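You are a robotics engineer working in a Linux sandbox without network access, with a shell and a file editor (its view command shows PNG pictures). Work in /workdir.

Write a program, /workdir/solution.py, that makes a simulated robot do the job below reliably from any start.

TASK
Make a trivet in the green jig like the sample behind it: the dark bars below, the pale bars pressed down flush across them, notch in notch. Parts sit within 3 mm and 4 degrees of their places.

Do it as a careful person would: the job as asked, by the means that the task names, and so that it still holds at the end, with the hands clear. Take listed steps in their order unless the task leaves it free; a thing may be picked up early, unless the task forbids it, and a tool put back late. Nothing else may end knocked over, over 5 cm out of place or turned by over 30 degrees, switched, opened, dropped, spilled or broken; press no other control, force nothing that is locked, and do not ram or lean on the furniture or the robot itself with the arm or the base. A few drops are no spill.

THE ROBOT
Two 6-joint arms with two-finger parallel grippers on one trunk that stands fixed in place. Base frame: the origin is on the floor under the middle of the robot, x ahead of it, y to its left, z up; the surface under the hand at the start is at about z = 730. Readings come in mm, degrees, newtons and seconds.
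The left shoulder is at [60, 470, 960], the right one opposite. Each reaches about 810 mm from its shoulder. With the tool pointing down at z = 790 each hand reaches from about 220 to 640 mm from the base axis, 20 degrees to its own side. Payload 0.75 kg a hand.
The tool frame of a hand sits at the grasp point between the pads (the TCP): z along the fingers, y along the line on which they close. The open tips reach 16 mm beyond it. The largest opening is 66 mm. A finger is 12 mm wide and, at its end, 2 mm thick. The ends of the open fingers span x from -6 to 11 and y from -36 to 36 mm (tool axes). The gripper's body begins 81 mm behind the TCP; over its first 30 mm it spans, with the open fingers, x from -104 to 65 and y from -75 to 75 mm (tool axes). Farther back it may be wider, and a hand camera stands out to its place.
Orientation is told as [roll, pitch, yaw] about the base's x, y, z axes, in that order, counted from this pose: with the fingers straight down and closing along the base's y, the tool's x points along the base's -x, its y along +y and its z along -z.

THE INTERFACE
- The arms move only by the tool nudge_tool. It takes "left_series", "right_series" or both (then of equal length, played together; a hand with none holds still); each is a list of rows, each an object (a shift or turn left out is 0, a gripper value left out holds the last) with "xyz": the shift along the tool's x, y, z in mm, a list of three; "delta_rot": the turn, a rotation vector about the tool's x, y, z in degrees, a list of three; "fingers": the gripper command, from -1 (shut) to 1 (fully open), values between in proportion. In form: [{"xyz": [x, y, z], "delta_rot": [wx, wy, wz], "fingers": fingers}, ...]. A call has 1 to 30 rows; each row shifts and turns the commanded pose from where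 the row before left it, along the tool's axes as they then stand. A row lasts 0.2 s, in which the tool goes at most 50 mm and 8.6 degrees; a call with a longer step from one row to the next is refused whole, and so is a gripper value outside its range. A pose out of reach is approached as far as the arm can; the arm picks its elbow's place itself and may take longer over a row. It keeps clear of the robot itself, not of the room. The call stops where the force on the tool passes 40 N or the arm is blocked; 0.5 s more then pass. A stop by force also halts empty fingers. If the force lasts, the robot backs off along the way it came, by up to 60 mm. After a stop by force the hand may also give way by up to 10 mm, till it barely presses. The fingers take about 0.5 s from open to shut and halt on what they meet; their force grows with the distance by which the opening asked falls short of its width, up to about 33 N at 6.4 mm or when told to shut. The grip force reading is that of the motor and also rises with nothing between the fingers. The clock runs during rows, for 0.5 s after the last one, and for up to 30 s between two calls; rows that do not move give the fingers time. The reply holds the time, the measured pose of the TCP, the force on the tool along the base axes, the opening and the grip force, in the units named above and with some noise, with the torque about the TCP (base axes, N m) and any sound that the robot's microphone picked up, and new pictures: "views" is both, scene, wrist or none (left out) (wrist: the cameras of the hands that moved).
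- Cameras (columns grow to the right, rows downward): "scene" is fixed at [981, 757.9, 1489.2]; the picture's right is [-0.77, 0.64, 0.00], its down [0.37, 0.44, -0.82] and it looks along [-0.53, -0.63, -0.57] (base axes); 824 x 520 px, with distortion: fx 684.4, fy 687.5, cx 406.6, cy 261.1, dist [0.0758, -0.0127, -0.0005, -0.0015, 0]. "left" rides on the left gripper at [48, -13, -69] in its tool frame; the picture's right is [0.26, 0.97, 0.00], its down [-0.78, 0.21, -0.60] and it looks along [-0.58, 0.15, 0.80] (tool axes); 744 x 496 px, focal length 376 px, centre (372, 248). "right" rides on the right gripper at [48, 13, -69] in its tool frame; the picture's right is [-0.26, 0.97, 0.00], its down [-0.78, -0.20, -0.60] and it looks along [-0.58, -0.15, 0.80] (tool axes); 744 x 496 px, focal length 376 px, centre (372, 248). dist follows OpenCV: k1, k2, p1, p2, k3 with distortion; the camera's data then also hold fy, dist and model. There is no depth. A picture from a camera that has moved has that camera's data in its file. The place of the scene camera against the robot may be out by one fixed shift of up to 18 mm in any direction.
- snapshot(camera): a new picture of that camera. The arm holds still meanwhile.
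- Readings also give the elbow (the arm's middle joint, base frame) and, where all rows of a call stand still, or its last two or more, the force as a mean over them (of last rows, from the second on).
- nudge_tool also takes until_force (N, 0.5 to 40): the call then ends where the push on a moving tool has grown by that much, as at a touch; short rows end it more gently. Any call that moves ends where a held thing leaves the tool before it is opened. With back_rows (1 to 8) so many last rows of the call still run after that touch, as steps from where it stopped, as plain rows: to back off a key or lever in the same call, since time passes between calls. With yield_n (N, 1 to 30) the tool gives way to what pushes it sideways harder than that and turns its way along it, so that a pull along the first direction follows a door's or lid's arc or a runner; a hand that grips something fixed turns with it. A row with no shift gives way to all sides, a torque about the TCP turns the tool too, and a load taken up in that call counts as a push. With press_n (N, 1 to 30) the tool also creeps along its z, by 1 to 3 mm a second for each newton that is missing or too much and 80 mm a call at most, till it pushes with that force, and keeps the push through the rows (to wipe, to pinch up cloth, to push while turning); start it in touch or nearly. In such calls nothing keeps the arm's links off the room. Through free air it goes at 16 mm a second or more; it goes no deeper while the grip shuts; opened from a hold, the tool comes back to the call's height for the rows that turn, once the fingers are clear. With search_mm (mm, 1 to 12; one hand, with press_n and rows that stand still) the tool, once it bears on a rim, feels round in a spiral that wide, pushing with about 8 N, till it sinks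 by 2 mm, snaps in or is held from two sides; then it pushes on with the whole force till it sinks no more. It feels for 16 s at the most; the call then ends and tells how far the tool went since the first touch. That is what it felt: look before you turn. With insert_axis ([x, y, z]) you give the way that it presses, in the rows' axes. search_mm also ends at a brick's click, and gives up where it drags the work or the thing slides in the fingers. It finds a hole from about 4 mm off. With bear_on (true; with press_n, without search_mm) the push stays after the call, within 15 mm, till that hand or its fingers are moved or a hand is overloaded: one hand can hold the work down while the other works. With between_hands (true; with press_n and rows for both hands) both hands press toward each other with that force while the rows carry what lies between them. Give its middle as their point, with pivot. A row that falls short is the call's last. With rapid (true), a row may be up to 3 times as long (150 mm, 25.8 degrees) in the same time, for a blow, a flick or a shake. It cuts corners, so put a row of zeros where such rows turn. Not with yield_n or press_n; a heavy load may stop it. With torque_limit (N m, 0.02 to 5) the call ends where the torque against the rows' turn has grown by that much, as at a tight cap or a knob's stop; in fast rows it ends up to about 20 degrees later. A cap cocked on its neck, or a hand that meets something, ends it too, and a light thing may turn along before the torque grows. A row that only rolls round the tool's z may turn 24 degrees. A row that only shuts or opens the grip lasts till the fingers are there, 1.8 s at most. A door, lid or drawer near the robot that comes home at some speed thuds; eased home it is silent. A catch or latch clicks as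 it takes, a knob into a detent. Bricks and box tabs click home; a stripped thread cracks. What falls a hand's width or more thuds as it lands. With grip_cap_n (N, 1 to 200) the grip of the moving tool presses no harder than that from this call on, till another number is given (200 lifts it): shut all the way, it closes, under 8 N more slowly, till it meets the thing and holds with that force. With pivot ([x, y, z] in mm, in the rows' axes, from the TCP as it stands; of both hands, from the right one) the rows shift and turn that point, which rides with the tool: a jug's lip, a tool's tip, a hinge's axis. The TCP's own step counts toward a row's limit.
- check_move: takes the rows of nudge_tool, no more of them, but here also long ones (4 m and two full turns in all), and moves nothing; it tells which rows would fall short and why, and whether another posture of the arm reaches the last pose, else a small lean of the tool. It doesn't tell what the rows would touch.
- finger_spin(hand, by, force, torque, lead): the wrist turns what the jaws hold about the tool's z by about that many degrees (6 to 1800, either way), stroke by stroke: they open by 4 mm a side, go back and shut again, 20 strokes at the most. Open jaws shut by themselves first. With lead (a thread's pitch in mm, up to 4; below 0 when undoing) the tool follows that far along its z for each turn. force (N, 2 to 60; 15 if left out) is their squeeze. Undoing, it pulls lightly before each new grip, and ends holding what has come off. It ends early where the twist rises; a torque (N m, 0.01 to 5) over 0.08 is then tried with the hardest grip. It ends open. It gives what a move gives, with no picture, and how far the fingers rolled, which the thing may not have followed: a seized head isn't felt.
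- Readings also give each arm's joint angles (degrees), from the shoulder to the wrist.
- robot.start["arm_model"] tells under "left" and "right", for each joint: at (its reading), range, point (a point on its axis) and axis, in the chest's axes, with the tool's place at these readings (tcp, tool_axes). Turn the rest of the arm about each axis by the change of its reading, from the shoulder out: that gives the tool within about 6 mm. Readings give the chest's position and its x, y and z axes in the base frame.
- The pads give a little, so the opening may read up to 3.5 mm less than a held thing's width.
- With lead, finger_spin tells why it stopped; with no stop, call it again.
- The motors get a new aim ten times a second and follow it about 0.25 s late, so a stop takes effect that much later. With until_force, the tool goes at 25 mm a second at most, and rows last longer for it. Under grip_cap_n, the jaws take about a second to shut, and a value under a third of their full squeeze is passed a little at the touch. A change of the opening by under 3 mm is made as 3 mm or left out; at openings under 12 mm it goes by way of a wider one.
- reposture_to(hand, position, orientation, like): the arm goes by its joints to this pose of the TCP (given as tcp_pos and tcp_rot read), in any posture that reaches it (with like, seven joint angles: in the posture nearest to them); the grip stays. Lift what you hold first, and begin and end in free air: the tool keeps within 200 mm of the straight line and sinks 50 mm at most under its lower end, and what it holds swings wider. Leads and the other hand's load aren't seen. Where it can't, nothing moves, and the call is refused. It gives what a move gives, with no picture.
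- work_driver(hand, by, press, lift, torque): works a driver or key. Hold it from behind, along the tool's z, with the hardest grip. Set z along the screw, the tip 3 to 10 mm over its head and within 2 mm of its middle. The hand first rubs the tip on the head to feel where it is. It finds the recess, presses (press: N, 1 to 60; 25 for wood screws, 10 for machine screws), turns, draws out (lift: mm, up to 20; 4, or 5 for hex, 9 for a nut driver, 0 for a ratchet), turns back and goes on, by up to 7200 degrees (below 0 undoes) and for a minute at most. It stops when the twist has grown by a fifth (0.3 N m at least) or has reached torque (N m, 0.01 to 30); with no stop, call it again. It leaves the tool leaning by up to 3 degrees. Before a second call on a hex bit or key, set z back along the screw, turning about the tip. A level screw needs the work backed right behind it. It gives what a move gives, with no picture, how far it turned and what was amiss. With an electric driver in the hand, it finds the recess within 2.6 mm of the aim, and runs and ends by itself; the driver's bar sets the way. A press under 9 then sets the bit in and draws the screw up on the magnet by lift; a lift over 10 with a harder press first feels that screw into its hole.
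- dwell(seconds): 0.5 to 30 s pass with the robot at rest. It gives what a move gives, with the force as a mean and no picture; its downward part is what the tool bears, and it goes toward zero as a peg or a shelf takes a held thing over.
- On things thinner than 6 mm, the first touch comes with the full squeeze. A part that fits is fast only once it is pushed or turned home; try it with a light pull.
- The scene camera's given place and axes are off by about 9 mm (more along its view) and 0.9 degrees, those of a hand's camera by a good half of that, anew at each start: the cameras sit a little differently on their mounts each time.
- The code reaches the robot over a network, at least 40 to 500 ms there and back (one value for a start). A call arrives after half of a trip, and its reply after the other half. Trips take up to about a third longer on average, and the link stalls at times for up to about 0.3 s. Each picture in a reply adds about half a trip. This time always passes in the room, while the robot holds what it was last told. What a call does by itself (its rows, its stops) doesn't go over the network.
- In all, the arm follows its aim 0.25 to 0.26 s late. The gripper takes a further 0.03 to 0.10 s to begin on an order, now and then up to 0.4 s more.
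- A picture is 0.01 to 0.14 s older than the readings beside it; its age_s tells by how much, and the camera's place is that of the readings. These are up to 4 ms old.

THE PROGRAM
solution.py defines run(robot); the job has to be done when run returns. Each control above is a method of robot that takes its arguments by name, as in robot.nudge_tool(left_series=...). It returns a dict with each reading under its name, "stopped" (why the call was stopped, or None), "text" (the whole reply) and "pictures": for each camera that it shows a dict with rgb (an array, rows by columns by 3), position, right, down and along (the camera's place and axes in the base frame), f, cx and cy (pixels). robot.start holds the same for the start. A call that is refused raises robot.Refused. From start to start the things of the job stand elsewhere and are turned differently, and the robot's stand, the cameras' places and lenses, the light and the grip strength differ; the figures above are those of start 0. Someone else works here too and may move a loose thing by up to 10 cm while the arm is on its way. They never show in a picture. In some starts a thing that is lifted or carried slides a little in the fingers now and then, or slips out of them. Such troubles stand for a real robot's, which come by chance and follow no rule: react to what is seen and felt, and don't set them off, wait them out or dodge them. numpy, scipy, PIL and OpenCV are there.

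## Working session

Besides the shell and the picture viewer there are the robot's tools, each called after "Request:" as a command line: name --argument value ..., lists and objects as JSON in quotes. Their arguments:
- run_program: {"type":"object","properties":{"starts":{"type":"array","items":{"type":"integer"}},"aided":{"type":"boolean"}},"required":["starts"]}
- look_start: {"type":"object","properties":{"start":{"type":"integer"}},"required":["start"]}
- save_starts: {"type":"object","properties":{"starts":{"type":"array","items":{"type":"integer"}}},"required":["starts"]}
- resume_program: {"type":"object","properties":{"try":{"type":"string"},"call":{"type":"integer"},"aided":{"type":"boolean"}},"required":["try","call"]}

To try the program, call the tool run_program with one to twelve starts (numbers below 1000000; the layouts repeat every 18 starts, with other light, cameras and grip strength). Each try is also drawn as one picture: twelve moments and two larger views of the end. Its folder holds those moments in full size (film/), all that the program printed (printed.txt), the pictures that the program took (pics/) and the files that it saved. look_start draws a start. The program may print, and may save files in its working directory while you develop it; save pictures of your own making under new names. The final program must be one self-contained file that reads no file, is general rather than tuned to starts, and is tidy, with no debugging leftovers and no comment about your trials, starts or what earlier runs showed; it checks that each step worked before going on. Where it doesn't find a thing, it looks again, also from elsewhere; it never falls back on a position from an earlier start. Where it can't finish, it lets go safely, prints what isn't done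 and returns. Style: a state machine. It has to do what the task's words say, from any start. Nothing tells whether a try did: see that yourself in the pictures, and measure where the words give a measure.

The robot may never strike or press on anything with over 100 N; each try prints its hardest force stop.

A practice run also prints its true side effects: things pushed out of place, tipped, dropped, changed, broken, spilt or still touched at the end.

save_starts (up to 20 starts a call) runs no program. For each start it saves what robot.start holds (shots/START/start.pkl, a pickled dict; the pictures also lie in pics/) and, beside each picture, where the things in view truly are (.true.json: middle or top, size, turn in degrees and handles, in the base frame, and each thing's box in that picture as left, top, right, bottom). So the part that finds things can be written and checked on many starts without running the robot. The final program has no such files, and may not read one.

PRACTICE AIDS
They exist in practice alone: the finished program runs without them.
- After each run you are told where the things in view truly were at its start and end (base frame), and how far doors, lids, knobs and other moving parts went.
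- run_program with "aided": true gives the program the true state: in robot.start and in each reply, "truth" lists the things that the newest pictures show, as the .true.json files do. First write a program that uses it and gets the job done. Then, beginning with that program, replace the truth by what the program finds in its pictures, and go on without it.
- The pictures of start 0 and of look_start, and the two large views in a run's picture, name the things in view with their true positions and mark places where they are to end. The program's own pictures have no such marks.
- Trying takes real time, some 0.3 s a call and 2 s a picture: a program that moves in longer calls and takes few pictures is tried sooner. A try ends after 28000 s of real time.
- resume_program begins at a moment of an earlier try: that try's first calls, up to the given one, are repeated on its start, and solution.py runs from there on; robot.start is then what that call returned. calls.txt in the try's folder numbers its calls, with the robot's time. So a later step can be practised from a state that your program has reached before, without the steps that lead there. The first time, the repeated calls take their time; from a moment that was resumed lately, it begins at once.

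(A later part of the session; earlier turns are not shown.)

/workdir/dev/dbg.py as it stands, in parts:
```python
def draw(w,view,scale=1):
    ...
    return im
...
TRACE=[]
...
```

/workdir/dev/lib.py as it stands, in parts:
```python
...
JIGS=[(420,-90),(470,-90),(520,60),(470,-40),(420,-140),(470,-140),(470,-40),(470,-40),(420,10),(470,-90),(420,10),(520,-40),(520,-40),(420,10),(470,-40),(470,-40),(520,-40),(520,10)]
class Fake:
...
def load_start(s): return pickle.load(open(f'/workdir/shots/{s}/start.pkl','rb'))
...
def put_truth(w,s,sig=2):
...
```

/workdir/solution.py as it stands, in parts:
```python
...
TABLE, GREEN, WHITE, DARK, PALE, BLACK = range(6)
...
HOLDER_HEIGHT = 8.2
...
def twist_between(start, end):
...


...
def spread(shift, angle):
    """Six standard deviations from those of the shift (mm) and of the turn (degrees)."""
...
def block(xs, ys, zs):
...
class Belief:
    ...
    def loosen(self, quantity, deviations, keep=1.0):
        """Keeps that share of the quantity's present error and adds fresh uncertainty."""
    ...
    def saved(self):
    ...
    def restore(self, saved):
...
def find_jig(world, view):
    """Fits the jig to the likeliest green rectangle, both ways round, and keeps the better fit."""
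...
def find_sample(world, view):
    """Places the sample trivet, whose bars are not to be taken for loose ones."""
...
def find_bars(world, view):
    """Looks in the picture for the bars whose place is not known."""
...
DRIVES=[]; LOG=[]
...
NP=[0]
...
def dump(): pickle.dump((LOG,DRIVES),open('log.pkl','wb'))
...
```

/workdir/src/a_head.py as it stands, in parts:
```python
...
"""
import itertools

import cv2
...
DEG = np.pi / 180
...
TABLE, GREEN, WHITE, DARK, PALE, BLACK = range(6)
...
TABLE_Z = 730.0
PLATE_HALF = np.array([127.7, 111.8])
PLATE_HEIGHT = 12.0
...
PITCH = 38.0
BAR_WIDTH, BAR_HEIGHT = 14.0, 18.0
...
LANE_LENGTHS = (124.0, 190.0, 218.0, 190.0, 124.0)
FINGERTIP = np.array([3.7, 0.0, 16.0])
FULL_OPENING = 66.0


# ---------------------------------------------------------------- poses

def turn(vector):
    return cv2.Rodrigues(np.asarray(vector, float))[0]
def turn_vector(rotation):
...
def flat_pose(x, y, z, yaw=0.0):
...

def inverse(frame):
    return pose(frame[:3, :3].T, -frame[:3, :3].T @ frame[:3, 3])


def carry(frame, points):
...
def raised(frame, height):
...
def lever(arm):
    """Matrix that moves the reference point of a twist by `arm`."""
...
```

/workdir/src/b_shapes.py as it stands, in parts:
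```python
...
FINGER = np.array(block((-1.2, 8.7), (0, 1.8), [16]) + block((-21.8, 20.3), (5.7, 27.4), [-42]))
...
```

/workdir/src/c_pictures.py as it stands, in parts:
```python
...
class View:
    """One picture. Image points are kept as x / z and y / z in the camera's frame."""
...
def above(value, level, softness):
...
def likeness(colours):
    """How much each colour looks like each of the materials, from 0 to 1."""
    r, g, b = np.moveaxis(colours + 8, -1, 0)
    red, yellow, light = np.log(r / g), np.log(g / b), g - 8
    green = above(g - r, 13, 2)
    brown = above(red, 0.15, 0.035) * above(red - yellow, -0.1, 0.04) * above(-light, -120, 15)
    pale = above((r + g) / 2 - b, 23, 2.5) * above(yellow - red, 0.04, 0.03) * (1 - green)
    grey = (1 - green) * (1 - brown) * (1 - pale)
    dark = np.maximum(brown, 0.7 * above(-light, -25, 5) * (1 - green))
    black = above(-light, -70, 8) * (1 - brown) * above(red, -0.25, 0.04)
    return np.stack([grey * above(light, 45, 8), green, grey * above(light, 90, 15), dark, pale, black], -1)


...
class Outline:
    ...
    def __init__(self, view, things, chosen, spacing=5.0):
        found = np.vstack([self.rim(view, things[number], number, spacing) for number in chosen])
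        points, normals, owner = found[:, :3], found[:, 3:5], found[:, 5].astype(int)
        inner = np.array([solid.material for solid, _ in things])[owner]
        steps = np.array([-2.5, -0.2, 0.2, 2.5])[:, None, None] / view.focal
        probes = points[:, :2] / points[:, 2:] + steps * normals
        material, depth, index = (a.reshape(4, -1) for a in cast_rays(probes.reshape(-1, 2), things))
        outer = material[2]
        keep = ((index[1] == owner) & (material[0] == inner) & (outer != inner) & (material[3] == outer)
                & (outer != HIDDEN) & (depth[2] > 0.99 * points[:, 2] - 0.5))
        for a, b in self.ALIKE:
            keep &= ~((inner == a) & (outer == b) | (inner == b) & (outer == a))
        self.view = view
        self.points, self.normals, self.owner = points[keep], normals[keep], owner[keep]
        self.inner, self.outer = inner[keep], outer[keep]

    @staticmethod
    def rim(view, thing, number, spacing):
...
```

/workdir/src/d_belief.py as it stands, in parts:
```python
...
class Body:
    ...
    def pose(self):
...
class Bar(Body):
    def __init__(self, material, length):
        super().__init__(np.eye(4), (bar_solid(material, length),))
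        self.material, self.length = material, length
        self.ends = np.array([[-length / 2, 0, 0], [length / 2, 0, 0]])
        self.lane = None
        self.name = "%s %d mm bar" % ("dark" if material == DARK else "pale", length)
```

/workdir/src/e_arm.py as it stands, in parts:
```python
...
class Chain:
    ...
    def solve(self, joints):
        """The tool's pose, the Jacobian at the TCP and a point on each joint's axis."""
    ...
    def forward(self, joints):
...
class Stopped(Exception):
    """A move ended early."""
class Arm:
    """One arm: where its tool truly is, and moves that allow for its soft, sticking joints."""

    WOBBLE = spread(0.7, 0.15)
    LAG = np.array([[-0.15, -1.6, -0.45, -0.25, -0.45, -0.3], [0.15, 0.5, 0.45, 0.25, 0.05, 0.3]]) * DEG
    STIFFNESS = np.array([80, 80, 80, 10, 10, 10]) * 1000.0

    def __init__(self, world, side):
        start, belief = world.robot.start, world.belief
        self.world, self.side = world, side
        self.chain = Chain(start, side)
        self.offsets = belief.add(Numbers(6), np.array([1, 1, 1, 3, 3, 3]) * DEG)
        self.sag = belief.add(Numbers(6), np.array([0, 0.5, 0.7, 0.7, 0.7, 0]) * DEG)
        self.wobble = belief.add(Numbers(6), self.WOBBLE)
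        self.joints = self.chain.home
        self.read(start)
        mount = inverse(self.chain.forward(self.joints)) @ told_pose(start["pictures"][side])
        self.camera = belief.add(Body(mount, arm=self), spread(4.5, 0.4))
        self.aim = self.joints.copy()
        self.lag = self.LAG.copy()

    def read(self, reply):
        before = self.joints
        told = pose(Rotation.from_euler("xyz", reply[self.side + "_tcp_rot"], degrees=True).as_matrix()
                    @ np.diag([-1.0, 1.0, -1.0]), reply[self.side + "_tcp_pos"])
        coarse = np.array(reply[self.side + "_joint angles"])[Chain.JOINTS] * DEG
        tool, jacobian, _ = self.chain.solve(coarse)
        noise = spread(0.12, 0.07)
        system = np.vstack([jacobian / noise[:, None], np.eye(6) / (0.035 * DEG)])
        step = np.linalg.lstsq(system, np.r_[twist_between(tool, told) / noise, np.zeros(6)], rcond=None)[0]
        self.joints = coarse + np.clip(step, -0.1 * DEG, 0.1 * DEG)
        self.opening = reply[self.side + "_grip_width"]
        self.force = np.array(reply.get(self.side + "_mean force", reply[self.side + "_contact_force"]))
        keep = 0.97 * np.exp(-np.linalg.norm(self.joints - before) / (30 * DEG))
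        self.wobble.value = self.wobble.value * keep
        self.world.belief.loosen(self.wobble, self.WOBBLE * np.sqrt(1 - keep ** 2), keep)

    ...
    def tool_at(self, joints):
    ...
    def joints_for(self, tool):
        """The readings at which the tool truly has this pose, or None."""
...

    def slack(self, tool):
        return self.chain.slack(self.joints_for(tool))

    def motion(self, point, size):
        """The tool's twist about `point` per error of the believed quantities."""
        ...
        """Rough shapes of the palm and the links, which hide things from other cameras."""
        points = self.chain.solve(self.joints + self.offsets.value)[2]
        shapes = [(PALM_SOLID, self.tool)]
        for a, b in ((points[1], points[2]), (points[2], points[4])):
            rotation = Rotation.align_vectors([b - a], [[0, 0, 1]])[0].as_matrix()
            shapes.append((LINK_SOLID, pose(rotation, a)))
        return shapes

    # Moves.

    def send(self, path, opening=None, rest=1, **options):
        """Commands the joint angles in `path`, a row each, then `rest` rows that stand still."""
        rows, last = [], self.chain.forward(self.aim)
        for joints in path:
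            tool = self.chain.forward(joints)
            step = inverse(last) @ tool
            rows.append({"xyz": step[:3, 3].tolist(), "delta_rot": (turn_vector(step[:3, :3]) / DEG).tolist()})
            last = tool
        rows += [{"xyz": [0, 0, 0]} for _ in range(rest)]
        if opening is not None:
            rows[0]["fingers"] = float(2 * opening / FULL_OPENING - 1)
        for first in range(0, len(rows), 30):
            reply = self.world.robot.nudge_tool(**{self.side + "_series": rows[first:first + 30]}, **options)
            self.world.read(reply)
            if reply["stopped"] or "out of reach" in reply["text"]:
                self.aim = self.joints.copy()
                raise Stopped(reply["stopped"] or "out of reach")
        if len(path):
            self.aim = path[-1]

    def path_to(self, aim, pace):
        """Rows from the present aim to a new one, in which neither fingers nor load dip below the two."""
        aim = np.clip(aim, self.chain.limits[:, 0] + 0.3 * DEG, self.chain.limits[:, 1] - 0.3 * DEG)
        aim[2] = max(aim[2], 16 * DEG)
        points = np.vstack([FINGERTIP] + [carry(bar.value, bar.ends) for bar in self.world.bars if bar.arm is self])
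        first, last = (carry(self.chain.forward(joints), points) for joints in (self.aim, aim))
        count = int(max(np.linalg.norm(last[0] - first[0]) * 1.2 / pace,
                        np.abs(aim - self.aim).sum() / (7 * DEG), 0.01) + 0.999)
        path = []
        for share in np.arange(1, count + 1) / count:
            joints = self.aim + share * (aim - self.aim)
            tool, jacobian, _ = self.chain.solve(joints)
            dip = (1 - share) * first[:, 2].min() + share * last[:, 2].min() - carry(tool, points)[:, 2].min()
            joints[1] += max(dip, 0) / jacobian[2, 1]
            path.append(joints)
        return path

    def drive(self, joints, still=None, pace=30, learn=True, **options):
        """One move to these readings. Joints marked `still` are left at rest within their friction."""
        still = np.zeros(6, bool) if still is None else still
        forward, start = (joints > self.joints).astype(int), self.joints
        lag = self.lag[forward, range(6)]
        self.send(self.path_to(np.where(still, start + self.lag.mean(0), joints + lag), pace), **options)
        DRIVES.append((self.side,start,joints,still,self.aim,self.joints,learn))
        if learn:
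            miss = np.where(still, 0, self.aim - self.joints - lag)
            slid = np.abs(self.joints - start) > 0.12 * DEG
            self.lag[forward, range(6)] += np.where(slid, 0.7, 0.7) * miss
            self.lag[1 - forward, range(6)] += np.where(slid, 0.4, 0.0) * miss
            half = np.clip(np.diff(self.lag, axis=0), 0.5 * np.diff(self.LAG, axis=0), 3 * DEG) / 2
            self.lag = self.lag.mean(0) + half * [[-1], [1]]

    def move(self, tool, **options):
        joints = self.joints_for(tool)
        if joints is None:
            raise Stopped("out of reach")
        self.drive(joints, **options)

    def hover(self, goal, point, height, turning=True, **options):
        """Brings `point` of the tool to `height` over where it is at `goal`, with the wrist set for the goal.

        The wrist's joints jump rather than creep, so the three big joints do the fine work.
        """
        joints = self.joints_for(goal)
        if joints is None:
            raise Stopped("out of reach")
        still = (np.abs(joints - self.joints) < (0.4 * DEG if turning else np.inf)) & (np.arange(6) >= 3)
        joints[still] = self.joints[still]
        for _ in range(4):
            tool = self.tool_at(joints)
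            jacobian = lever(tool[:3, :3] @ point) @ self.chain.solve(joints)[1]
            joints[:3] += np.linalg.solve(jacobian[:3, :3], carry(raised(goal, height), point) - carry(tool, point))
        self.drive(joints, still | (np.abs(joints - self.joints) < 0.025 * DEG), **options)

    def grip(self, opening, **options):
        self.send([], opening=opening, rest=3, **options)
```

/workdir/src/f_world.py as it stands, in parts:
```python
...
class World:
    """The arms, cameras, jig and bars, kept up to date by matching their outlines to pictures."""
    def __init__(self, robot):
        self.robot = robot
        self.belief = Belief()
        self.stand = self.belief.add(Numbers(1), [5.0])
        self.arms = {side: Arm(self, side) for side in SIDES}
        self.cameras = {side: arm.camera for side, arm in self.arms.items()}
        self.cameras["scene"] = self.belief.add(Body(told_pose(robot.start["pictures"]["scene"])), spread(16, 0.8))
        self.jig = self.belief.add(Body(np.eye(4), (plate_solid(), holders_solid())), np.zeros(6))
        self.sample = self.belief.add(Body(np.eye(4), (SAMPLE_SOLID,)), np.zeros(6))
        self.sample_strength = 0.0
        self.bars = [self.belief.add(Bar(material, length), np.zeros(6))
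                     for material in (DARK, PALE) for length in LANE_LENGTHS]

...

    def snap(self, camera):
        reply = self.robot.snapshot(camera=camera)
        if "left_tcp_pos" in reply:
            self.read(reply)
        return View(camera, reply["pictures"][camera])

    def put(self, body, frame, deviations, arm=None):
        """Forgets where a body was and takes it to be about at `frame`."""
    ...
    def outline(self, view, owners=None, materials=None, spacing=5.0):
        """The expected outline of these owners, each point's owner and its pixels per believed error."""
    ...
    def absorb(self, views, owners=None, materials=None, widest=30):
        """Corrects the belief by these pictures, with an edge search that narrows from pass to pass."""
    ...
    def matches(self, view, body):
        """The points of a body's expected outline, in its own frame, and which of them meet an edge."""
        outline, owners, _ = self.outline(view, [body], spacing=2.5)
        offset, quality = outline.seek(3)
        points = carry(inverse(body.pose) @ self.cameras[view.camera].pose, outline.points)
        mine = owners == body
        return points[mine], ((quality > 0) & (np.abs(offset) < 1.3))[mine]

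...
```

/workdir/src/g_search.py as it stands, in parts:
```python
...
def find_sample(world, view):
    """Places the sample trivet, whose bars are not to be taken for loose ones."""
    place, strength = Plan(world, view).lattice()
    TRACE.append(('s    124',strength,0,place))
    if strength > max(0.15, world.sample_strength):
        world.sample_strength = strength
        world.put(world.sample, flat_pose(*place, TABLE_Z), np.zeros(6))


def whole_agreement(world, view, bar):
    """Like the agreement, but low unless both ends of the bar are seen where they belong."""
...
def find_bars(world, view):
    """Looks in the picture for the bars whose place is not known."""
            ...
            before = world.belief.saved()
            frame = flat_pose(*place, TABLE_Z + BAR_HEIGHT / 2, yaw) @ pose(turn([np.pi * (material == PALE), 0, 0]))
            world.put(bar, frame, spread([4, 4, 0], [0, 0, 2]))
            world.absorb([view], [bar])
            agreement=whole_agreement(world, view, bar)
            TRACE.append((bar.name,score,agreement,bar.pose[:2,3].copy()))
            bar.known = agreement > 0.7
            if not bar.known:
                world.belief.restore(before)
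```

```bash
cd /workdir; cp -r src /tmp/src_old; python3 - <<'E'
import re
p='src/a_head.py'; s=open(p).read()
s=s.replace("import itertools\n","import enum\nimport itertools\nfrom collections import namedtuple\n")
s=s.replace('''FULL_OPENING = 66.0
''','''FULL_OPENING = 66.0
HAND_CORNERS = np.array([(x, y, -81) for x in (-30, 15, 58) for y in (-76, -38, 0, 38, 76)]
                        + [(x, y, -48) for x in (-24, 31) for y in (-42, 42)]
                        + [(-104, y, -97) for y in (-24, 24)] + [(48, 0, -64), FINGERTIP], float)
CHEST_FRONT, CHEST_TOP = 174.0, 850.0
''')
s=s.replace('''def inverse(frame):''','''def rolled(angle):
    return pose(turn([angle, 0, 0]))


def inverse(frame):''')
open(p,'w').write(s)

p='src/c_pictures.py'; s=open(p).read()
s=s.replace("green = above(g - r, 13, 2)","green = np.maximum(above(g - r, 13, 2), above(-red, 0.24, 0.025))")
s=s.replace('''        self.inner, self.outer = inner[keep], outer[keep]
''','''        self.inner, self.outer = inner[keep], outer[keep]
        self.tolerance = np.hypot(1.1, 0.35 * view.focal / self.points[:, 2])
''')
open(p,'w').write(s)

p='src/e_arm.py'; s=open(p).read()
s=s.replace('''    LAG = np.array([[-0.15, -1.6, -0.45, -0.25, -0.45, -0.3], [0.15, 0.5, 0.45, 0.25, 0.05, 0.3]]) * DEG
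''','''    FRICTION = np.array([0.13, 1.1, 0.25, 0.15, 0.15, 0.15]) * DEG
    WRIST = np.arange(6) >= 3
''')
s=s.replace("        self.lag = self.LAG.copy()\n","        self.droop = np.array([0, 0.7, 0, 0, 0.2, 0]) * DEG\n        self.outward = 1 if side == \"left\" else -1\n")
s=s.replace('''        self.force = np.array(reply.get(self.side + "_mean force", reply[self.side + "_contact_force"]))
''','''        self.force = np.array(reply[self.side + "_contact_force"])
''')
s=s.replace('''    def slack(self, tool):
        return self.chain.slack(self.joints_for(tool))

''','')
i=s.index("    # Moves.")
s=s[:i]+'''    # Moves.

    def send(self, path, opening=None, rest=1, **options):
        """Commands the joint angles in `path`, a row each, then `rest` rows that stand still."""
        rows, last = [], self.chain.forward(self.aim)
        for joints in path:
            tool = self.chain.forward(joints)
            step = inverse(last) @ tool
            rows.append({"xyz": step[:3, 3].tolist(), "delta_rot": (turn_vector(step[:3, :3]) / DEG).tolist()})
            last = tool
        rows += [{"xyz": [0, 0, 0]} for _ in range(rest)]
        if opening is not None:
            rows[0]["fingers"] = float(2 * opening / FULL_OPENING - 1)
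        for first in range(0, len(rows), 30):
            reply = self.world.robot.nudge_tool(**{self.side + "_series": rows[first:first + 30]}, **options)
            self.world.read(reply)
            if reply["stopped"] or "out of reach" in reply["text"]:
                self.aim = self.joints.copy()
                raise Stopped(reply["stopped"] or "out of reach")
        if len(path):
            self.aim = path[-1]
        return reply

    def path_to(self, aim, pace):
        """Rows from the present aim to a new one that neither dip below the two nor cut into the chest."""
        aim = np.clip(aim, self.chain.limits[:, 0] + 0.3 * DEG, self.chain.limits[:, 1] - 0.3 * DEG)
        aim[2] = max(aim[2], 16 * DEG)
        points = np.vstack([carry(bar.value, bar.ends) for bar in self.world.bars if bar.arm is self]
                           + [HAND_CORNERS])
        first, last = (carry(self.chain.forward(joints), points) for joints in (self.aim, aim))
        room = min(chest_room(first), chest_room(last), 25)
        count = int(max(np.linalg.norm(last[-1] - first[-1]) * 1.2 / pace,
                        np.abs(aim - self.aim).sum() / (7 * DEG), 0.01) + 0.999)
        path = []
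        for share in np.arange(1, count + 1) / count:
            joints = self.aim + share * (aim - self.aim)
            tool, jacobian, _ = self.chain.solve(joints)
            passing = carry(tool, points)
            dip = max((1 - share) * first[:, 2].min() + share * last[:, 2].min() - passing[:, 2].min(), 0)
            inside = max(room - chest_room(passing + [0, 0, dip]), 0)
            joints[1] += (dip + inside) / jacobian[2, 1]
            path.append(joints)
        return path

    def drive(self, joints, still=False, pace=30, learn=True, **options):
        """One move to these readings. Joints marked `still` keep their present aim."""
        start = self.joints
        aim = np.where(still, self.aim, joints - self.droop + np.sign(joints - start) * self.FRICTION)
        self.send(self.path_to(aim, pace), **options)
        if learn:
            slid = np.abs(self.joints - start) > 0.12 * DEG
            self.droop += np.where(still, 0, np.where(slid, 0.85, 0.5 * ~self.WRIST)) * (self.joints - joints)

    def reading_for(self, tool):
        joints = self.joints_for(tool)
        if joints is None:
            raise Stopped("out of reach")
        return joints

    def move(self, tool, **options):
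        self.drive(self.reading_for(tool), **options)

    def reaching(self, joints, point, place, free):
        """Changes the `free` joints so that as many coordinates of the tool's `point` are those of `place`."""
        joints, count = joints.copy(), len(free)
        for _ in range(4):
            tool = self.tool_at(joints)
            jacobian = lever(tool[:3, :3] @ point) @ self.chain.solve(joints)[1]
            joints[free] += np.linalg.solve(jacobian[:count, free], (place - carry(tool, point))[:count])
        return joints

    def hover(self, goal, point, height, **options):
        """Brings `point` of the tool to `height` over where it is at `goal`, with the wrist set for the goal."""
        joints = self.reading_for(goal)
        still = self.WRIST & (np.abs(joints - self.joints) < 0.3 * DEG)
        joints = np.where(still, self.joints, joints)
        self.drive(self.reaching(joints, point, carry(raised(goal, height), point), [0, 1, 2]), still, **options)

    def creep(self, point, place, **options):
        """A fine move of `point` by the big joints, as the wrist's jump. The sticky shoulder only goes down."""
        joints = self.reaching(self.joints, point, place, [0, 1, 2])
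        if -DEG < joints[1] - self.joints[1] < 0:
            joints = self.reaching(self.joints, point, place, [0, 2])
        self.drive(joints, np.abs(joints - self.joints) < 0.025 * DEG, pace=10, **options)

    def push(self, joints, point, force, **options):
        """Aims so far beyond these readings that `point` bears on what it meets with this force."""
        tool, jacobian, _ = self.chain.solve(joints + self.offsets.value)
        bend = (lever(tool[:3, :3] @ point) @ jacobian)[:3].T @ force / self.STIFFNESS
        friction = np.clip(bend, -self.FRICTION, self.FRICTION)
        self.send(self.path_to(joints - self.droop + bend + friction, 12), **options)

    def grip(self, opening):
        self.send([], opening=opening, rest=3)

    def look(self):
        return View(self.side, self.send([], views="wrist")["pictures"][self.side])


def chest_room(points):
    """How far the nearest of these points is from the slab that carries the arms."""
    return np.maximum(points[:, 0] - CHEST_FRONT, points[:, 2] - CHEST_TOP).min()


'''
open(p,'w').write(s)

p='src/f_world.py'; s=open(p).read()
s=s.replace('''    def snap(self, camera):
        reply = self.robot.snapshot(camera=camera)
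        if "left_tcp_pos" in reply:
            self.read(reply)
        return View(camera, reply["pictures"][camera])
''','''    def overview(self):
        return View("scene", self.robot.snapshot(camera="scene")["pictures"]["scene"])
''')
s=s.replace("(np.abs(offset) < 1.3))[mine]","(np.abs(offset) < outline.tolerance))[mine]")
open(p,'w').write(s.rstrip()+"\n\n\n")

p='src/g_search.py'; s=open(p).read()
s=s.replace("    TRACE.append(('s    124',strength,0,place))\n","")
s=s.replace('''            agreement=whole_agreement(world, view, bar)
            TRACE.append((bar.name,score,agreement,bar.pose[:2,3].copy()))
            bar.known = agreement > 0.7
''','''            bar.known = whole_agreement(world, view, bar) > 0.7
''')
s=s.replace("@ pose(turn([np.pi * (material == PALE), 0, 0]))","@ rolled(np.pi * (material == PALE))")
open(p,'w').write(s.rstrip()+"\n\n\n")
E
cat > src/h_plans.py <<'E'
# ---------------------------------------------------------------- choosing poses

Stance = namedtuple("Stance", "cost turn joints")
Transfer = namedtuple("Transfer", "cost arm bar grip pick place lane spot")

LIFT = 60.0
GRASP_OPENING = 27.0
TILTS = np.array([0, 14, -14, 24, -24, 32, -32, 39]) * DEG
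PICK_ROLLS = [(roll * DEG, abs(roll) / 8) for roll in (0, 8, -8, 15, -15, 21, -21, 27, -27)]
PLACE_ROLLS = [(roll * DEG, abs(roll) / 2 + 3 * (roll != 0)) for roll in (0, 4, -4, 8, -8, 12, -12, 16, -16)]
RELAY_COST = 5.0
FINGER_POINTS = np.array([corner + share * (upper - corner) for corner, upper in zip(FINGER[:4], FINGER[4:])
                          for share in (0, 0.08, 0.16, 0.3, 0.5)])


def hand_axes(yaw, tilt):
    """Fingers down and closing across `yaw`, then swung toward the camera's side by `tilt`."""
    return turn([0, 0, yaw]) @ turn([0, tilt, 0]) @ np.diag([-1.0, 1.0, -1.0])


def vantage(arm, target, heading, distance):
    """Readings at which the hand's camera has a clear, steep view of `target`, facing near `heading`."""
    ray = arm.camera.value[:3, :3] @ [0, -0.15, 1]
    options = []
    for yaw, tilt in itertools.product(np.arange(0, 360, 20) * DEG, (-10 * DEG, 5 * DEG, 20 * DEG)):
        axes = hand_axes(yaw, tilt)
        eye = target - distance * axes @ ray / np.linalg.norm(ray)
        tool = pose(axes, eye - axes @ arm.camera.value[:3, 3])
        joints = arm.joints_for(tool)
        if arm.chain.slack(joints) > 6 * DEG and chest_room(carry(tool, HAND_CORNERS)) > 40:
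            options.append((1 - np.cos(yaw - heading) + abs(tilt - 15 * DEG), joints))
    return min(options, key=lambda option: option[0], default=(0, None))[1]


def quarter_turn(frame):
    """The roll about a bar's length that brings its uppermost face to +z."""
    return rolled(np.round(np.arctan2(-frame[2, 1], frame[2, 2]) / (np.pi / 2)) * np.pi / 2)


def face_frame(frame):
    return frame @ quarter_turn(frame)


def seat(world, material, lane):
    """The face frame of a bar in its place in the jig."""
    shift = (lane - 2) * PITCH
    if material == DARK:
        return world.jig.pose @ flat_pose(0, shift, BAR_HEIGHT / 2)
    return world.jig.pose @ flat_pose(shift, 0, BAR_HEIGHT / 2, np.pi / 2)


def grips(bar):
    """(cost, tool in the bar's face frame) for each way to hold it between two notches, cheapest first."""
    depth = 11.0 if bar.material == DARK else 8.0
    outer = min(1.5 * PITCH, bar.length / 2 - 8)
    options = []
    for tilt, (offset, cost) in itertools.product(TILTS, ((-PITCH / 2, 0), (PITCH / 2, 0.3), (-outer, 1.5),
                                                          (outer, 1.8))):
        axes = hand_axes(0, tilt)
        corners = FINGER @ axes.T
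        corners[:, 2] -= corners[:, 2].min() + depth
        tips, roots = corners[:4], corners[4:]
        at_top = tips + (roots - tips) * np.clip(tips[:, 2:] / (tips[:, 2:] - roots[:, 2:]), 0, 1)
        extent = np.r_[tips[:, 0], at_top[:, 0]]
        place = corners[0] - axes @ FINGER[0] + [offset - (extent.min() + extent.max()) / 2, 0, BAR_HEIGHT / 2]
        options.append((cost + (abs(tilt) / (20 * DEG)) ** 2 - 0.3 * tilt, pose(axes, place)))
    return sorted(options, key=lambda option: option[0])


def boxes(world, skip=None):
    """(pose, half sizes) of the things on the table."""
    listed = [(raised(world.jig.pose, -PLATE_HEIGHT / 2), np.r_[PLATE_HALF, PLATE_HEIGHT / 2])]
    listed += [(bar.pose, np.array([bar.length, BAR_WIDTH, BAR_HEIGHT]) / 2)
               for bar in world.bars if bar.known and bar.arm is None and bar is not skip]
    if world.sample.known:
        listed += [(world.sample.pose @ flat_pose(0, 0, 0, yaw), np.array([125, 85, BAR_HEIGHT]))
                   for yaw in (0, np.pi / 2)]
    return listed


def distances(points, things):
    """Distance from each point to the nearest box."""
    return np.min([np.linalg.norm(np.maximum(np.abs(carry(inverse(frame), points)) - half, 0), axis=-1)
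                   for frame, half in things], axis=0)


def stance(arm, frame, grip, rolls, things, fingers=False, limit=np.inf):
    """The cheapest turn of a face frame at which the arm can take this grip on it, or None."""
    best = None
    for (roll, price), flip in itertools.product(rolls, (0, np.pi)):
        if price >= (best.cost if best else limit):
            break
        turned = flat_pose(0, 0, 0, flip) @ rolled(roll)
        tool = frame @ turned @ grip
        joints = arm.joints_for(tool)
        slack = arm.chain.slack(joints)
        if slack < 1.5 * DEG:
            continue
        slack = min(slack, arm.chain.slack(arm.joints_for(raised(tool, LIFT))))
        hand = carry(tool, HAND_CORNERS)
        room = min(chest_room(hand), chest_room(carry(arm.chain.forward(joints), HAND_CORNERS)))
        if slack < 1.5 * DEG or room < 7 or hand[:-1, 2].min() < TABLE_Z + 14 or distances(hand[:-1], things).min() < 9:
            continue
        cost = price + max(5 - slack / DEG, 0) * 0.6 + max(14 - room, 0) * 0.2 + 0.05 * abs(joints[5])
        if fingers:
            points = np.vstack([(FINGER_POINTS + [0, GRASP_OPENING / 2, 0]) * [1, sign, 1] for sign in (-1, 1)])
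            cost += max(4 - distances(carry(tool, points), things).min(), 0) * 3
        if cost < (best.cost if best else limit):
            best = Stance(cost, turned, joints)
    return best


def transfer(world, arm, bar, source, target, lane, limit=np.inf):
    """The cheapest way for one arm to take a bar from one face frame to another, or None."""
    things, best = boxes(world, bar), None
    for cost, grip in grips(bar):
        cost += 2 * sum(side == arm.side and np.allclose(grip, failed) for side, failed in bar.failures)
        place = stance(arm, target, grip, PLACE_ROLLS if lane is not None else PLACE_ROLLS[:1], things,
                       limit=limit - cost)
        pick = place and stance(arm, source, grip, PICK_ROLLS, things, True, limit - cost - place.cost)
        if pick:
            limit = cost + place.cost + pick.cost
            best = Transfer(limit, arm, bar, grip, pick.turn, place.turn, lane, target)
    return best


def free_spots(world, bar):
    """Face frames on bare table for this bar, those that both arms reach best first."""
    hull = ConvexHull(np.array(world.table_points)).equations
    places = np.stack(np.meshgrid(np.arange(240, 620, 12), np.arange(-240, 241, 12)), -1).reshape(-1, 1, 2)
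    shoulders = np.array([arm.chain.shoulder[:2] for arm in world.arms.values()])
    stretch = np.linalg.norm(places - shoulders, axis=2).max(1)
    things, spots = boxes(world, bar), []
    for yaw in np.arange(0, np.pi, 15 * DEG):
        line = places + np.outer(np.linspace(-0.5, 0.5, 21) * bar.length, [np.cos(yaw), np.sin(yaw)])
        inside = -(line @ hull[:, :2].T + hull[:, 2]).max((1, 2))
        room = distances(np.concatenate([line, np.full((*line.shape[:2], 1), TABLE_Z + 9)], -1), things).min(1)
        cost = np.maximum(stretch, 540) + 4 * np.maximum(42 - room, 0) + 2 * np.maximum(290 - places[:, 0, 0], 0)
        spots += [(cost[i] + 2 * max(10 - inside[i], 0), places[i, 0], yaw)
                  for i in np.flatnonzero((inside > -10) & (room > 27))]
    chosen = []
    for _, place, yaw in sorted(spots, key=lambda spot: spot[0]):
        if all(np.linalg.norm(place - other) > 30 or abs(np.sin(yaw - angle)) > 0.4 for other, angle in chosen):
            chosen.append((place, yaw))
            yield flat_pose(*place, TABLE_Z + BAR_HEIGHT / 2, yaw)


def relay(world, bar, lane, limit):
    """The cheapest way to lay a bar where the other arm can take it on to its lane, or None."""
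    best, source, target = None, face_frame(bar.pose), seat(world, bar.material, lane)
    for spot in itertools.islice(free_spots(world, bar), 14):
        for giver, taker in itertools.permutations(world.arms.values()):
            first = transfer(world, giver, bar, source, spot, None, limit - RELAY_COST)
            second = first and transfer(world, taker, bar, spot, target, lane, limit - RELAY_COST - first.cost)
            if second:
                limit = RELAY_COST + first.cost + second.cost
                best = first._replace(cost=limit)
    return best


def next_transfer(world, material):
    """The cheapest move that brings a loose bar of this material to, or toward, a free lane."""
    bars = [bar for bar in world.bars if bar.material == material]
    pairs = [(bar, lane) for bar in bars if bar.known and bar.lane is None for lane in range(5)
             if LANE_LENGTHS[lane] == bar.length and all(other.lane != lane for other in bars)]
    best = None
    for (bar, lane), arm in itertools.product(pairs, world.arms.values()):
        best = transfer(world, arm, bar, face_frame(bar.pose), seat(world, material, lane), lane,
                        best.cost if best else np.inf) or best
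    for bar, lane in pairs:
        if best is None or best.cost > RELAY_COST + 1:
            best = relay(world, bar, lane, best.cost if best else np.inf) or best
    return best


E
python3 - <<'E'
p='/workdir/src/d_belief.py'; s=open(p).read()
s=s.replace("        self.lane = None\n","        self.lane = None\n        self.failures = []\n")
open(p,'w').write(s.rstrip()+"\n\n\n")
p='/workdir/src/f_world.py'; s=open(p).read()
s=s.replace("        self.sample_strength = 0.0\n","        self.sample_strength = 0.0\n        self.table_points = []\n")
open(p,'w').write(s)
E
cat > dev/t3.py <<'E'
from lib import *
for s in (map(int,sys.argv[1:]) if sys.argv[1:] else range(18)):
    w=World(Fake(load_start(s))); jx,jy=JIGS[s]
    w.put(w.jig,flat_pose(jx,jy,742),np.zeros(6)); w.put(w.sample,flat_pose(jx+270,jy,730),np.zeros(6)); put_truth(w,s)
    w.table_points=[p for b in w.bars for p in carry(b.pose,b.ends)[:,:2]]+[np.array([jx,jy])+PLATE_HALF*[a,b] for a in(-1,1) for b in (-1,1)]
    t=time.time(); out=[]
    for m in (DARK,PALE):
        for k in range(12):
            if all(b.lane is not None for b in w.bars if b.material==m): break
            T=next_transfer(w,m)
            if T is None: out.append('NONE'); break
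            tilt=np.degrees(np.arctan2(-T.grip[0,2],-T.grip[2,2])); off=carry(T.grip,FINGERTIP)[0]
            ro=lambda X: round(np.degrees(np.arcsin(X[2,1])))
            out.append(f"{T.arm.side[0].upper()}{'dp'[m==PALE]}{T.lane if T.lane is not None else T.spot[:2,3].astype(int)}:{T.cost:.1f}"+(f"(t{tilt:.0f},o{off:.0f},r{ro(T.pick)},l{ro(T.place)})" if T.cost>2.5 else ''))
            T.bar.value=T.spot@inverse(quarter_turn(T.bar.pose)); T.bar.lane=T.lane
    print(s,JIGS[s],'%.0fs'%(time.time()-t),' '.join(out),flush=True)
E
(dev/py dev/t3.py 0 1 2 3 4 5 6 7 8 > /tmp/a.txt &  dev/py dev/t3.py 9 10 11 12 13 14 15 16 17 > /tmp/b.txt; wait; cat /tmp/a.txt /tmp/b.txt)
```

```text
0 (420, -90) 6s Ld4:0.5 Ld3:1.7 Rd0:1.9 Ld[324 120]:5.9(t-0,o-20,r0,l0) Rd2:0.8 Ld[312 120]:5.8(t-0,o-20,r0,l0) Rd1:0.6 Rp1:0.1 Rp2:0.1 Rp3:0.1 Rp0:0.1 Rp4:0.7
1 (470, -90) 4s Rd0:0.0 Ld4:1.6 Ld3:3.7(t24,o52,r0,l0) Ld[312  60]:5.6(t14,o-23,r0,l0) Rd2:0.0 Ld[300 -12]:5.1(t-0,o-20,r0,l0) Rd1:0.1 Rp1:0.0 Rp2:0.1 Rp3:0.1 Rp0:0.1 Rp4:0.7
2 (520, 60) 4s Ld3:0.1 Ld4:0.1 Ld2:0.6 Ld1:1.7 Ld0:3.2(t-24,o-50,r0,l0) Lp0:1.6 Rp1:2.9(t32,o14,r0,l0) Rp2:5.1(t32,o52,r0,l0) Lp4:6.1(t32,o49,r0,l0) Rp[ 384 -120]:7.2(t-0,o18,r0,l0) Lp3:1.7
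3 (470, -40) 4s Ld4:0.1 Ld3:0.6 Ld2:3.2(t-24,o-53,r0,l0) Ld[300  12]:5.1(t-0,o-20,r0,l0) Rd1:0.1 Ld[300  12]:5.1(t-0,o-20,r0,l0) Rd0:0.1 Rp1:0.1 Rp2:0.1 Rp0:0.1 Rp3:0.6 Rp4:1.7
4 (420, -140) 4s Rd0:0.6 Rd4:1.1 Rd2:4.0(t-14,o-17,r27,l0) Rd1:4.2(t14,o53,r-15,l0) Ld[312  72]:5.2(t-0,o-20,r0,l0) Rd3:0.1 Rp1:0.0 Rp2:0.1 Rp3:0.1 Rp0:0.1 Rp4:1.1
5 (470, -140) 3s Rd0:0.1 Rd4:0.6 Rd1:2.8(t14,o15,r-15,l0) Rd2:3.7(t-24,o-15,r15,l0) Ld[300 -36]:5.1(t-0,o-20,r0,l0) Rd3:0.1 Rp1:0.0 Rp2:0.1 Rp3:0.1 Rp0:0.1 Rp4:0.1
6 (470, -40) 3s Ld4:0.1 Ld3:0.7 Ld2:3.2(t-24,o-53,r0,l0) Ld[312  12]:5.1(t-0,o-20,r0,l0) Rd1:0.1 Ld[300 -12]:5.1(t-0,o-20,r0,l0) Rd0:0.1 Rp1:0.0 Rp2:0.1 Rp0:0.1 Rp3:0.6 Rp4:1.7
7 (470, -40) 3s Ld4:0.1 Ld3:0.6 Ld2:3.2(t-24,o-53,r0,l0) Rd0:3.5(t24,o49,r0,l0) Ld[300  12]:5.1(t-0,o-20,r0,l0) Rd1:0.1 Rp1:0.1 Rp2:0.1 Rp0:0.1 Rp3:0.7 Rp4:1.8
8 (420, 10) 5s Ld2:0.1 Ld3:0.1 Ld4:0.1 Ld1:0.7 Rd0:4.8(t32,o12,r-15,l0) Rp1:0.1 Rp2:0.1 Rp0:0.1 Rp3:0.6 Lp4:1.6
9 (470, -90) 4s Rd0:1.1 Ld4:1.6 Ld3:3.7(t24,o52,r0,l0) Rd1:4.1(t-14,o-17,r27,l0) Ld[300  12]:5.1(t-0,o-20,r0,l0) Rd2:0.1 Rp1:0.1 Rp2:0.1 Rp3:0.1 Rp0:0.1 Rp4:0.7
10 (420, 10) 7s Ld4:0.1 Ld3:0.1 Ld2:0.1 Ld1:0.7 Ld0:5.9(t24,o49,r21,l0) Rp0:0.0 Rp1:0.1 Rp2:0.1 Rp3:0.6 Rp4:3.2(t24,o15,r-8,l0)
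11 (520, -40) 7s Ld4:0.7 Ld3:2.5 Rd0:4.3(t-32,o-49,r0,l0) Ld2:6.1(t32,o50,r0,l0) Ld[348   0]:6.5(t14,o15,r0,l0) Rd1:0.4 Rp0:0.1 Rp1:0.4 Rp2:0.6 Rp3:2.9(t32,o14,r0,l0) Rp4:10.2(t24,o50,r0,l8)
12 (520, -40) 6s Ld4:0.7 Ld3:2.5(t14,o53,r0,l0) Rd0:4.3(t-32,o-49,r0,l0) Ld[348  24]:5.6(t-0,o-20,r0,l0) Rd1:0.6 Ld2:6.1(t32,o50,r0,l0) Rp0:0.1 Rp1:0.4 Rp2:0.6 Rp3:2.9(t32,o14,r0,l0) Rp4:10.3(t24,o50,r0,l8)
13 (420, 10) 4s Ld3:0.1 Ld2:0.1 Ld4:0.1 Ld1:0.7 Ld0:3.8(t-24,o-50,r0,l0) Rp2:0.1 Rp1:0.1 Rp0:0.1 Rp3:0.7 Rp4:1.7
14 (470, -40) 3s Ld4:0.1 Ld3:0.7 Rd0:3.1(t-24,o-50,r0,l0) Ld2:3.2(t-24,o-53,r0,l0) Ld[300  12]:5.1(t-0,o-20,r0,l0) Rd1:0.1 Rp1:0.0 Rp2:0.1 Rp0:0.1 Rp3:0.7 Rp4:1.7
15 (470, -40) 3s Ld4:0.1 Ld3:0.7 Ld2:3.2(t-24,o-53,r0,l0) Rd0:3.8(t24,o49,r0,l0) Ld[300  48]:5.1(t-0,o-20,r0,l0) Rd1:0.1 Rp1:0.1 Rp2:0.1 Rp0:0.1 Rp3:0.6 Rp4:1.7
16 (520, -40) 6s Ld4:0.7 Ld3:2.5(t14,o53,r0,l0) Rd0:4.3(t-32,o-49,r0,l0) Ld[348  72]:5.7(t-0,o-20,r0,l0) Rd2:0.6 Ld[348 -36]:5.5(t-0,o-20,r0,l0) Rd1:0.4 Rp0:0.1 Rp1:0.4 Rp2:0.6 Rp3:3.2(t-24,o-54,r0,l0) Rp4:10.2(t24,o50,r0,l8)
17 (520, 10) 5s Ld4:0.1 Ld3:0.6 Ld2:1.7 Ld1:4.4(t32,o50,r0,l0) Ld[348   0]:5.6(t-0,o-20,r0,l0) Rd0:0.6 Rp0:0.6 Rp1:0.9 Rp2:2.8(t14,o54,r0,l0) Rp3:5.6(t32,o52,r0,l0) Lp4:13.2(t32,o49,r0,l-8)
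```

```bash
cd /workdir; python3 - <<'E'
p='src/h_plans.py'; s=open(p).read()
s=s.replace("PICK_ROLLS = [(roll * DEG, abs(roll) / 8)","PICK_ROLLS = [(roll * DEG, (roll / 10) ** 2)")
open(p,'w').write(s)
p='src/f_world.py'; s=open(p).read()
s=s.rstrip()+'''

    def follow(self, view, bar, widths):
        """Takes in a picture of a bar that may have shifted, allowing it each of these widths of doubt in turn."""
        before, best = self.belief.saved(), (0.0, None)
        for deviations in widths:
            self.belief.loosen(bar, deviations)
            self.absorb([view])
            agreement = self.agreement(view, bar)
            if agreement > best[0] + 0.08:
                best = agreement, self.belief.saved()
            self.belief.restore(before)
            if agreement > 0.85:
                break
        if best[0] > 0.45:
            self.belief.restore(best[1])
        return best[0] > 0.45


'''
open(p,'w').write(s)
E
cat > src/i_job.py <<'E'
# ---------------------------------------------------------------- the job

State = enum.Enum("State", "SURVEY SEARCH CHOOSE APPROACH GRASP CARRY LOWER RELEASE PRESS INSPECT "
                           "RECOVER FINISH DONE")


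class Job:
    """The state machine: each state is the method of that name, which returns the next state."""

    ON_TABLE = [spread([3, 3, 0], [0, 0, 2])]
    IN_HAND = [spread([0.1, 0, 0.1], [0.1, 0.1, 0]), spread([4, 0.1, 3], [0.5, 5, 0.3])]

    def __init__(self, robot):
        self.world = World(robot)
        self.plan = self.arm = self.bar = self.gripped_face = None

    def run(self):
        state = State.SURVEY
        while state is not State.DONE:
            try:
                state = getattr(self, state.name.lower())()
            except Stopped as reason:
                print("Stopped in %s: %s" % (state.name, reason))
                state = State.RECOVER

    # Helpers.

    def park(self, arm):
        tool = pose(hand_axes(-0.3 * arm.outward, 0), (290, 440 * arm.outward, 960))
        if np.linalg.norm(arm.tool[:3, 3] - tool[:3, 3]) > 40:
            arm.move(tool, opening=FULL_OPENING)

    def take_up(self, arm):
        """Makes this the working arm, with the other one out of its way."""
        for other in self.world.arms.values():
            if other is not arm:
                self.park(other)
        self.arm = arm

    def pick_goal(self):
        return face_frame(self.bar.pose) @ self.plan.pick @ self.plan.grip

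    def target(self):
        return self.plan.spot if self.plan.lane is None else seat(self.world, self.bar.material, self.plan.lane)

    def place_goal(self):
        return self.target() @ self.plan.place @ inverse(self.bar.value @ self.gripped_face)

    def miss(self, goal, point):
        return carry(self.arm.tool, point) - carry(goal, point)

    def descend(self, goal, point, heights, tolerance):
        """Steps down to these heights over the goal and lines up at the last of them."""
        for height in heights:
            self.arm.creep(point, carry(raised(goal, height), point))
        for _ in range(4):
            miss = self.miss(goal, point)
            if np.linalg.norm(miss[:2]) < tolerance and miss[2] < heights[-1] + 1.5:
                return
            self.arm.creep(point, carry(raised(goal, min(heights[-1], miss[2])), point))

    # States.

    def survey(self):
        world = self.world
        for arm in world.arms.values():
            self.park(arm)
        view = world.overview()
        find_jig(world, view)
        find_sample(world, view)
        for arm in world.arms.values():
            self.take_up(arm)
            for number, (x, y, heading, distance) in enumerate(((0, 0, -40, 380), (0, 60, 180, 280),
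                                                                (60, 230, 0, 340), (-110, 200, -90, 320))):
                joints = vantage(arm, carry(world.jig.pose, [x, y * arm.outward, 0]),
                                 heading * arm.outward * DEG, distance)
                if joints is None:
                    continue
                arm.drive(joints)
                view = arm.look()
                if number == 0:
                    world.absorb([view], [arm], None, 50)
                    world.absorb([view], [world.jig], [GREEN], 100)
                world.absorb([view], None, None, 40)
                find_sample(world, view)
                find_bars(world, view)
                world.absorb([view])
        world.table_points = [point[:2] for bar in world.bars if bar.known for point in carry(bar.pose, bar.ends)]
        world.table_points += list(carry(world.jig.pose, block(*np.outer(PLATE_HALF, [-1, 1]), [0]))[:, :2])
        return State.CHOOSE

    def search(self):
        return State.FINISH

    def choose(self):
        left = [bar for bar in self.world.bars if bar.lane is None]
        if not left:
            return State.FINISH
        self.plan = next_transfer(self.world, left[0].material)
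        if self.plan is None:
            return State.SEARCH
        self.bar = self.plan.bar
        self.take_up(self.plan.arm)
        return State.APPROACH

    def approach(self):
        world, arm, bar = self.world, self.arm, self.bar
        arm.move(raised(self.pick_goal(), 85), opening=50)
        bar.known = world.follow(arm.look(), bar, self.ON_TABLE)
        if bar.known:
            arm.hover(self.pick_goal(), FINGERTIP, 34)
            bar.known = world.follow(arm.look(), bar, [np.zeros(6)] + self.ON_TABLE)
        return State.GRASP if bar.known else State.RECOVER

    def grasp(self):
        world, arm, bar, goal = self.world, self.arm, self.bar, self.pick_goal()
        arm.hover(goal, FINGERTIP, 22, opening=GRASP_OPENING)
        self.descend(goal, FINGERTIP, [15], 2.5)
        self.descend(goal, FINGERTIP, [5, 0], 1.2)
        if self.miss(goal, FINGERTIP)[2] > 3.5:
            raise Stopped("the fingers did not get down beside the bar")
        arm.grip(0)
        if not 10 < arm.opening < 21:
            raise Stopped("the fingers did not close on the bar")
        self.gripped_face = quarter_turn(bar.pose) @ flat_pose(0, 0, 0, np.pi * (self.plan.pick[0, 0] < 0))
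        face = inverse(arm.tool) @ bar.pose @ self.gripped_face
        squared = pose(turn([0, np.arctan2(-face[2, 0], face[0, 0]), 0]), face[:3, 3] * [1, 0, 1])
        roll = abs(self.plan.pick[2, 1]) / DEG
        world.put(bar, squared @ inverse(self.gripped_face),
                  spread([0.7, 0.4, 1 + roll / 10], [1.5 + roll / 4, 1 + roll / 10, 0.7]), arm)
        arm.move(raised(arm.tool, LIFT), pace=20)
        return State.CARRY

    def watch_load(self):
        if self.arm.opening < 9 or not self.world.follow(self.arm.look(), self.bar, self.IN_HAND):
            raise Stopped("the bar is not where it was in the fingers")

    def carry(self):
        self.watch_load()
        self.arm.move(raised(self.place_goal(), LIFT))
        self.watch_load()
        return State.LOWER

    def lower(self):
        arm, bar = self.arm, self.bar
        rim = 0 if self.plan.lane is None else HOLDER_HEIGHT if bar.material == DARK else BAR_HEIGHT
        for height in (28, 15):
            arm.hover(raised(self.place_goal(), rim / 2), bar.value[:3, 3], rim / 2 + height)
            self.watch_load()
        goal, middle = self.place_goal(), bar.value[:3, 3]
        self.descend(goal, middle, [rim + 9, rim + 4], 0.8 if rim else 3)
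        for height in np.arange(rim - 3, -2, -6):
            arm.creep(middle, carry(raised(goal, height), middle), learn=False)
        self.seat_home(goal, middle)
        return State.RELEASE

    def seat_home(self, goal, middle):
        self.arm.push(self.arm.reading_for(goal), middle, [0, 0, -4.0 if self.plan.lane is not None else -1.0])

    def release(self):
        world, arm, bar = self.world, self.arm, self.bar
        arm.push(arm.joints, FINGERTIP, [0, 0, 0])
        arm.grip(GRASP_OPENING)
        if self.plan.lane is None:
            x, y, _ = bar.pose[:3, 3]
            frame, deviations = flat_pose(x, y, TABLE_Z + 9, np.arctan2(*bar.pose[1::-1, 0])), self.ON_TABLE[0]
        else:
            frame, deviations = self.target(), spread([0.5, 0.5, 3], [1, 1, 0.5])
        world.put(bar, frame @ inverse(self.gripped_face), deviations)
        bar.lane = self.plan.lane
        arm.move(raised(arm.tool, 25), pace=12, learn=False)
        arm.move(raised(arm.tool, 50), opening=FULL_OPENING)
        return State.INSPECT

    def inspect(self):
        self.world.absorb([self.arm.look()])
        return State.CHOOSE

    def recover(self):
        return State.FINISH

    def finish(self):
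        for arm in self.world.arms.values():
            self.park(arm)
        return State.DONE


def run(robot):
    Job(robot).run()
E
cat > dev/trace.py <<'E'

# ---- dev tracing
import pickle,time,traceback
np.set_printoptions(suppress=True,linewidth=200,precision=1)
LOG=[]; DRIVES=[]; NP=[0]; KEEP=[True]; J=[None]; LINES=[]
_print=print
def note(*a): LINES.append(' '.join(str(x) for x in a))
class Rec:
    def __init__(s,r): s.r=r; s.start=r.start; s.Refused=r.Refused; LOG.append(('start',{},r.start))
    def __getattr__(s,n):
        def f(**k):
            rep=getattr(s.r,n)(**k); LOG.append((n,k,rep))
            if rep.get('stopped') or 'sound' in rep.get('text','') or 'heard' in rep.get('text',''): note('   !call',len(LOG)-1,rep.get('stopped'),[l for l in rep['text'].split('\n') if 'sound' in l or 'heard' in l])
            return rep
        return f
def _wrap(cls,name,after):
    f=getattr(cls,name)
    def g(self,*a,**k):
        pre=after(self,None,a,k,True)
        try: r=f(self,*a,**k)
        except Stopped as e:
            note('   stopped in',name,e); raise
        after(self,(pre,r),a,k,False); return r
    setattr(cls,name,g)
def _drive(self,r,a,k,pre):
    if pre: return self.joints
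    DRIVES.append((self.side,r[0],a[0],a[1] if len(a)>1 else False,self.aim,self.joints,self.droop.copy(),k.get('learn',True)))
_wrap(Arm,'drive',_drive)
def _fine(tag):
    def f(self,r,a,k,pre):
        j=J[0]
        if pre or j.plan is None or j.bar is None: return
        if j.bar.arm is self:
            g=j.place_goal(); e=carry(self.tool,carry(j.bar.value,j.bar.ends))-carry(g,carry(j.bar.value,j.bar.ends)); e=e@j.target()[:3,:3]
            note('    ',tag,'#%d'%(len(LOG)-1),'along %.1f across %.1f/%.1f h %.1f/%.1f'%(e[:,0].mean(),e[0,1],e[1,1],e[0,2],e[1,2]),*(['F',self.force,a[2]] if tag=='push' else []))
        elif j.bar.lane is None and j.bar.known and tag!='push': note('    ',tag,'#%d'%(len(LOG)-1),j.miss(j.pick_goal(),FINGERTIP)@face_frame(j.bar.pose)[:3,:3])
        else: note('    ',tag,'#%d'%(len(LOG)-1),carry(self.tool,FINGERTIP),self.force)
    return f
for _n in ('hover','creep','push'): _wrap(Arm,_n,_fine(_n))
def shot(w,v,tag):
    NP[0]+=1; cv2.imwrite(f'v{NP[0]:03d}_{tag}.jpg',draw(w,v)); return NP[0]
def _follow(self,r,a,k,pre):
    v,b=a[0],a[1]
    if pre: return b.value.copy(),self.arms[v.camera].tool if v.camera in self.arms else None
    d=twist_between(r[0][0],b.value); m=self.matches(v,b)[1]
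    note('   follow v%d'%shot(self,v,'follow'),r[1],'%d/%d'%(m.sum(),len(m)),'bar',d[:3],d[3:]/DEG,*(['tool',twist_between(r[0][1],self.arms[v.camera].tool)[:3],'op',self.arms[v.camera].opening] if r[0][1] is not None else []))
_wrap(World,'follow',_follow)
def _look(self,r,a,k,pre):
    if not pre: J[0].last_view=r[1]
_wrap(Arm,'look',_look)
def _state(name):
    def f(self,r,a,k,pre):
        if pre: return
        w=self.world; T=self.plan
        if name=='survey': note('jig',w.jig.pose[:3,3],[(b.name,b.pose[:2,3]) for b in w.bars if b.known])
        if name=='choose' and T and r[1] is State.APPROACH:
            tilt=np.degrees(np.arctan2(-T.grip[0,2],-T.grip[2,2])); off=carry(T.grip,FINGERTIP)[0]; ro=lambda X: round(np.degrees(np.arcsin(X[2,1])))
            note('#%d t=%.0f'%(len(LOG)-1,LOG[-1][2].get('clock',0)),T.arm.side,T.bar.name,T.bar.pose[:3,3],'->',T.lane if T.lane is not None else T.spot[:2,3],f'cost {T.cost:.1f} tilt {tilt:.0f} off {off:.0f} roll {ro(T.pick)} lean {ro(T.place)}')
        elif name=='inspect' and hasattr(self,'last_view'):
            b=self.bar; m=w.matches(self.last_view,b)[1]; e=carry(inverse(self.target())@b.pose,b.ends); e=e[np.argsort(e[:,0])]-b.ends
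            note('   inspect v%d'%shot(w,self.last_view,'inspect'),'%d/%d'%(m.sum(),len(m)),e.round(1).tolist(),'->',r[1].name)
        elif name in ('recover','search','press','finish'): note('  ',name,'#%d'%(len(LOG)-1),'->',r[1].name)
    return f
for _s in State:
    if hasattr(Job,_s.name.lower()): _wrap(Job,_s.name.lower(),_state(_s.name.lower()))
def print(*a): note(*a); _print(*a)
def run(robot):
    t=time.time()
    try:
        J[0]=Job(Rec(robot)); J[0].run()
    except Exception: print(traceback.format_exc()[-900:])
    finally:
        _print('calls',len(LOG),'clock',[r.get('clock') for _,_,r in LOG if 'clock' in r][-1],'real %.0f'%(time.time()-t),'cpu %.0f'%time.process_time())
        open('trace.txt','w').write('\n'.join(LINES)+'\n')
        for n,k,r in LOG:
            for p in r.get('pictures',{}).values(): p['rgb']=cv2.imencode('.png',p['rgb'])[1]
        pickle.dump((LOG,DRIVES),open('log.pkl','wb'))
E
cat > dev/mk <<'E'
#!/bin/bash
cd /workdir; cat src/[a-z]_*.py dev/dbg.py dev/trace.py "$@" > solution.py; python3 -m py_compile solution.py
E
cat > dev/p3.py <<'E'
def _home(self,goal,middle):
    for f in ((1,) if self.plan.lane is None else (2,5) if self.bar.material==DARK else (2,5,10,16,24)):
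        self.arm.push(self.arm.reading_for(goal),middle,[0,0,-f])
Job.seat_home=_home
E
dev/mk dev/p3.py
```

```text
(no output)
```

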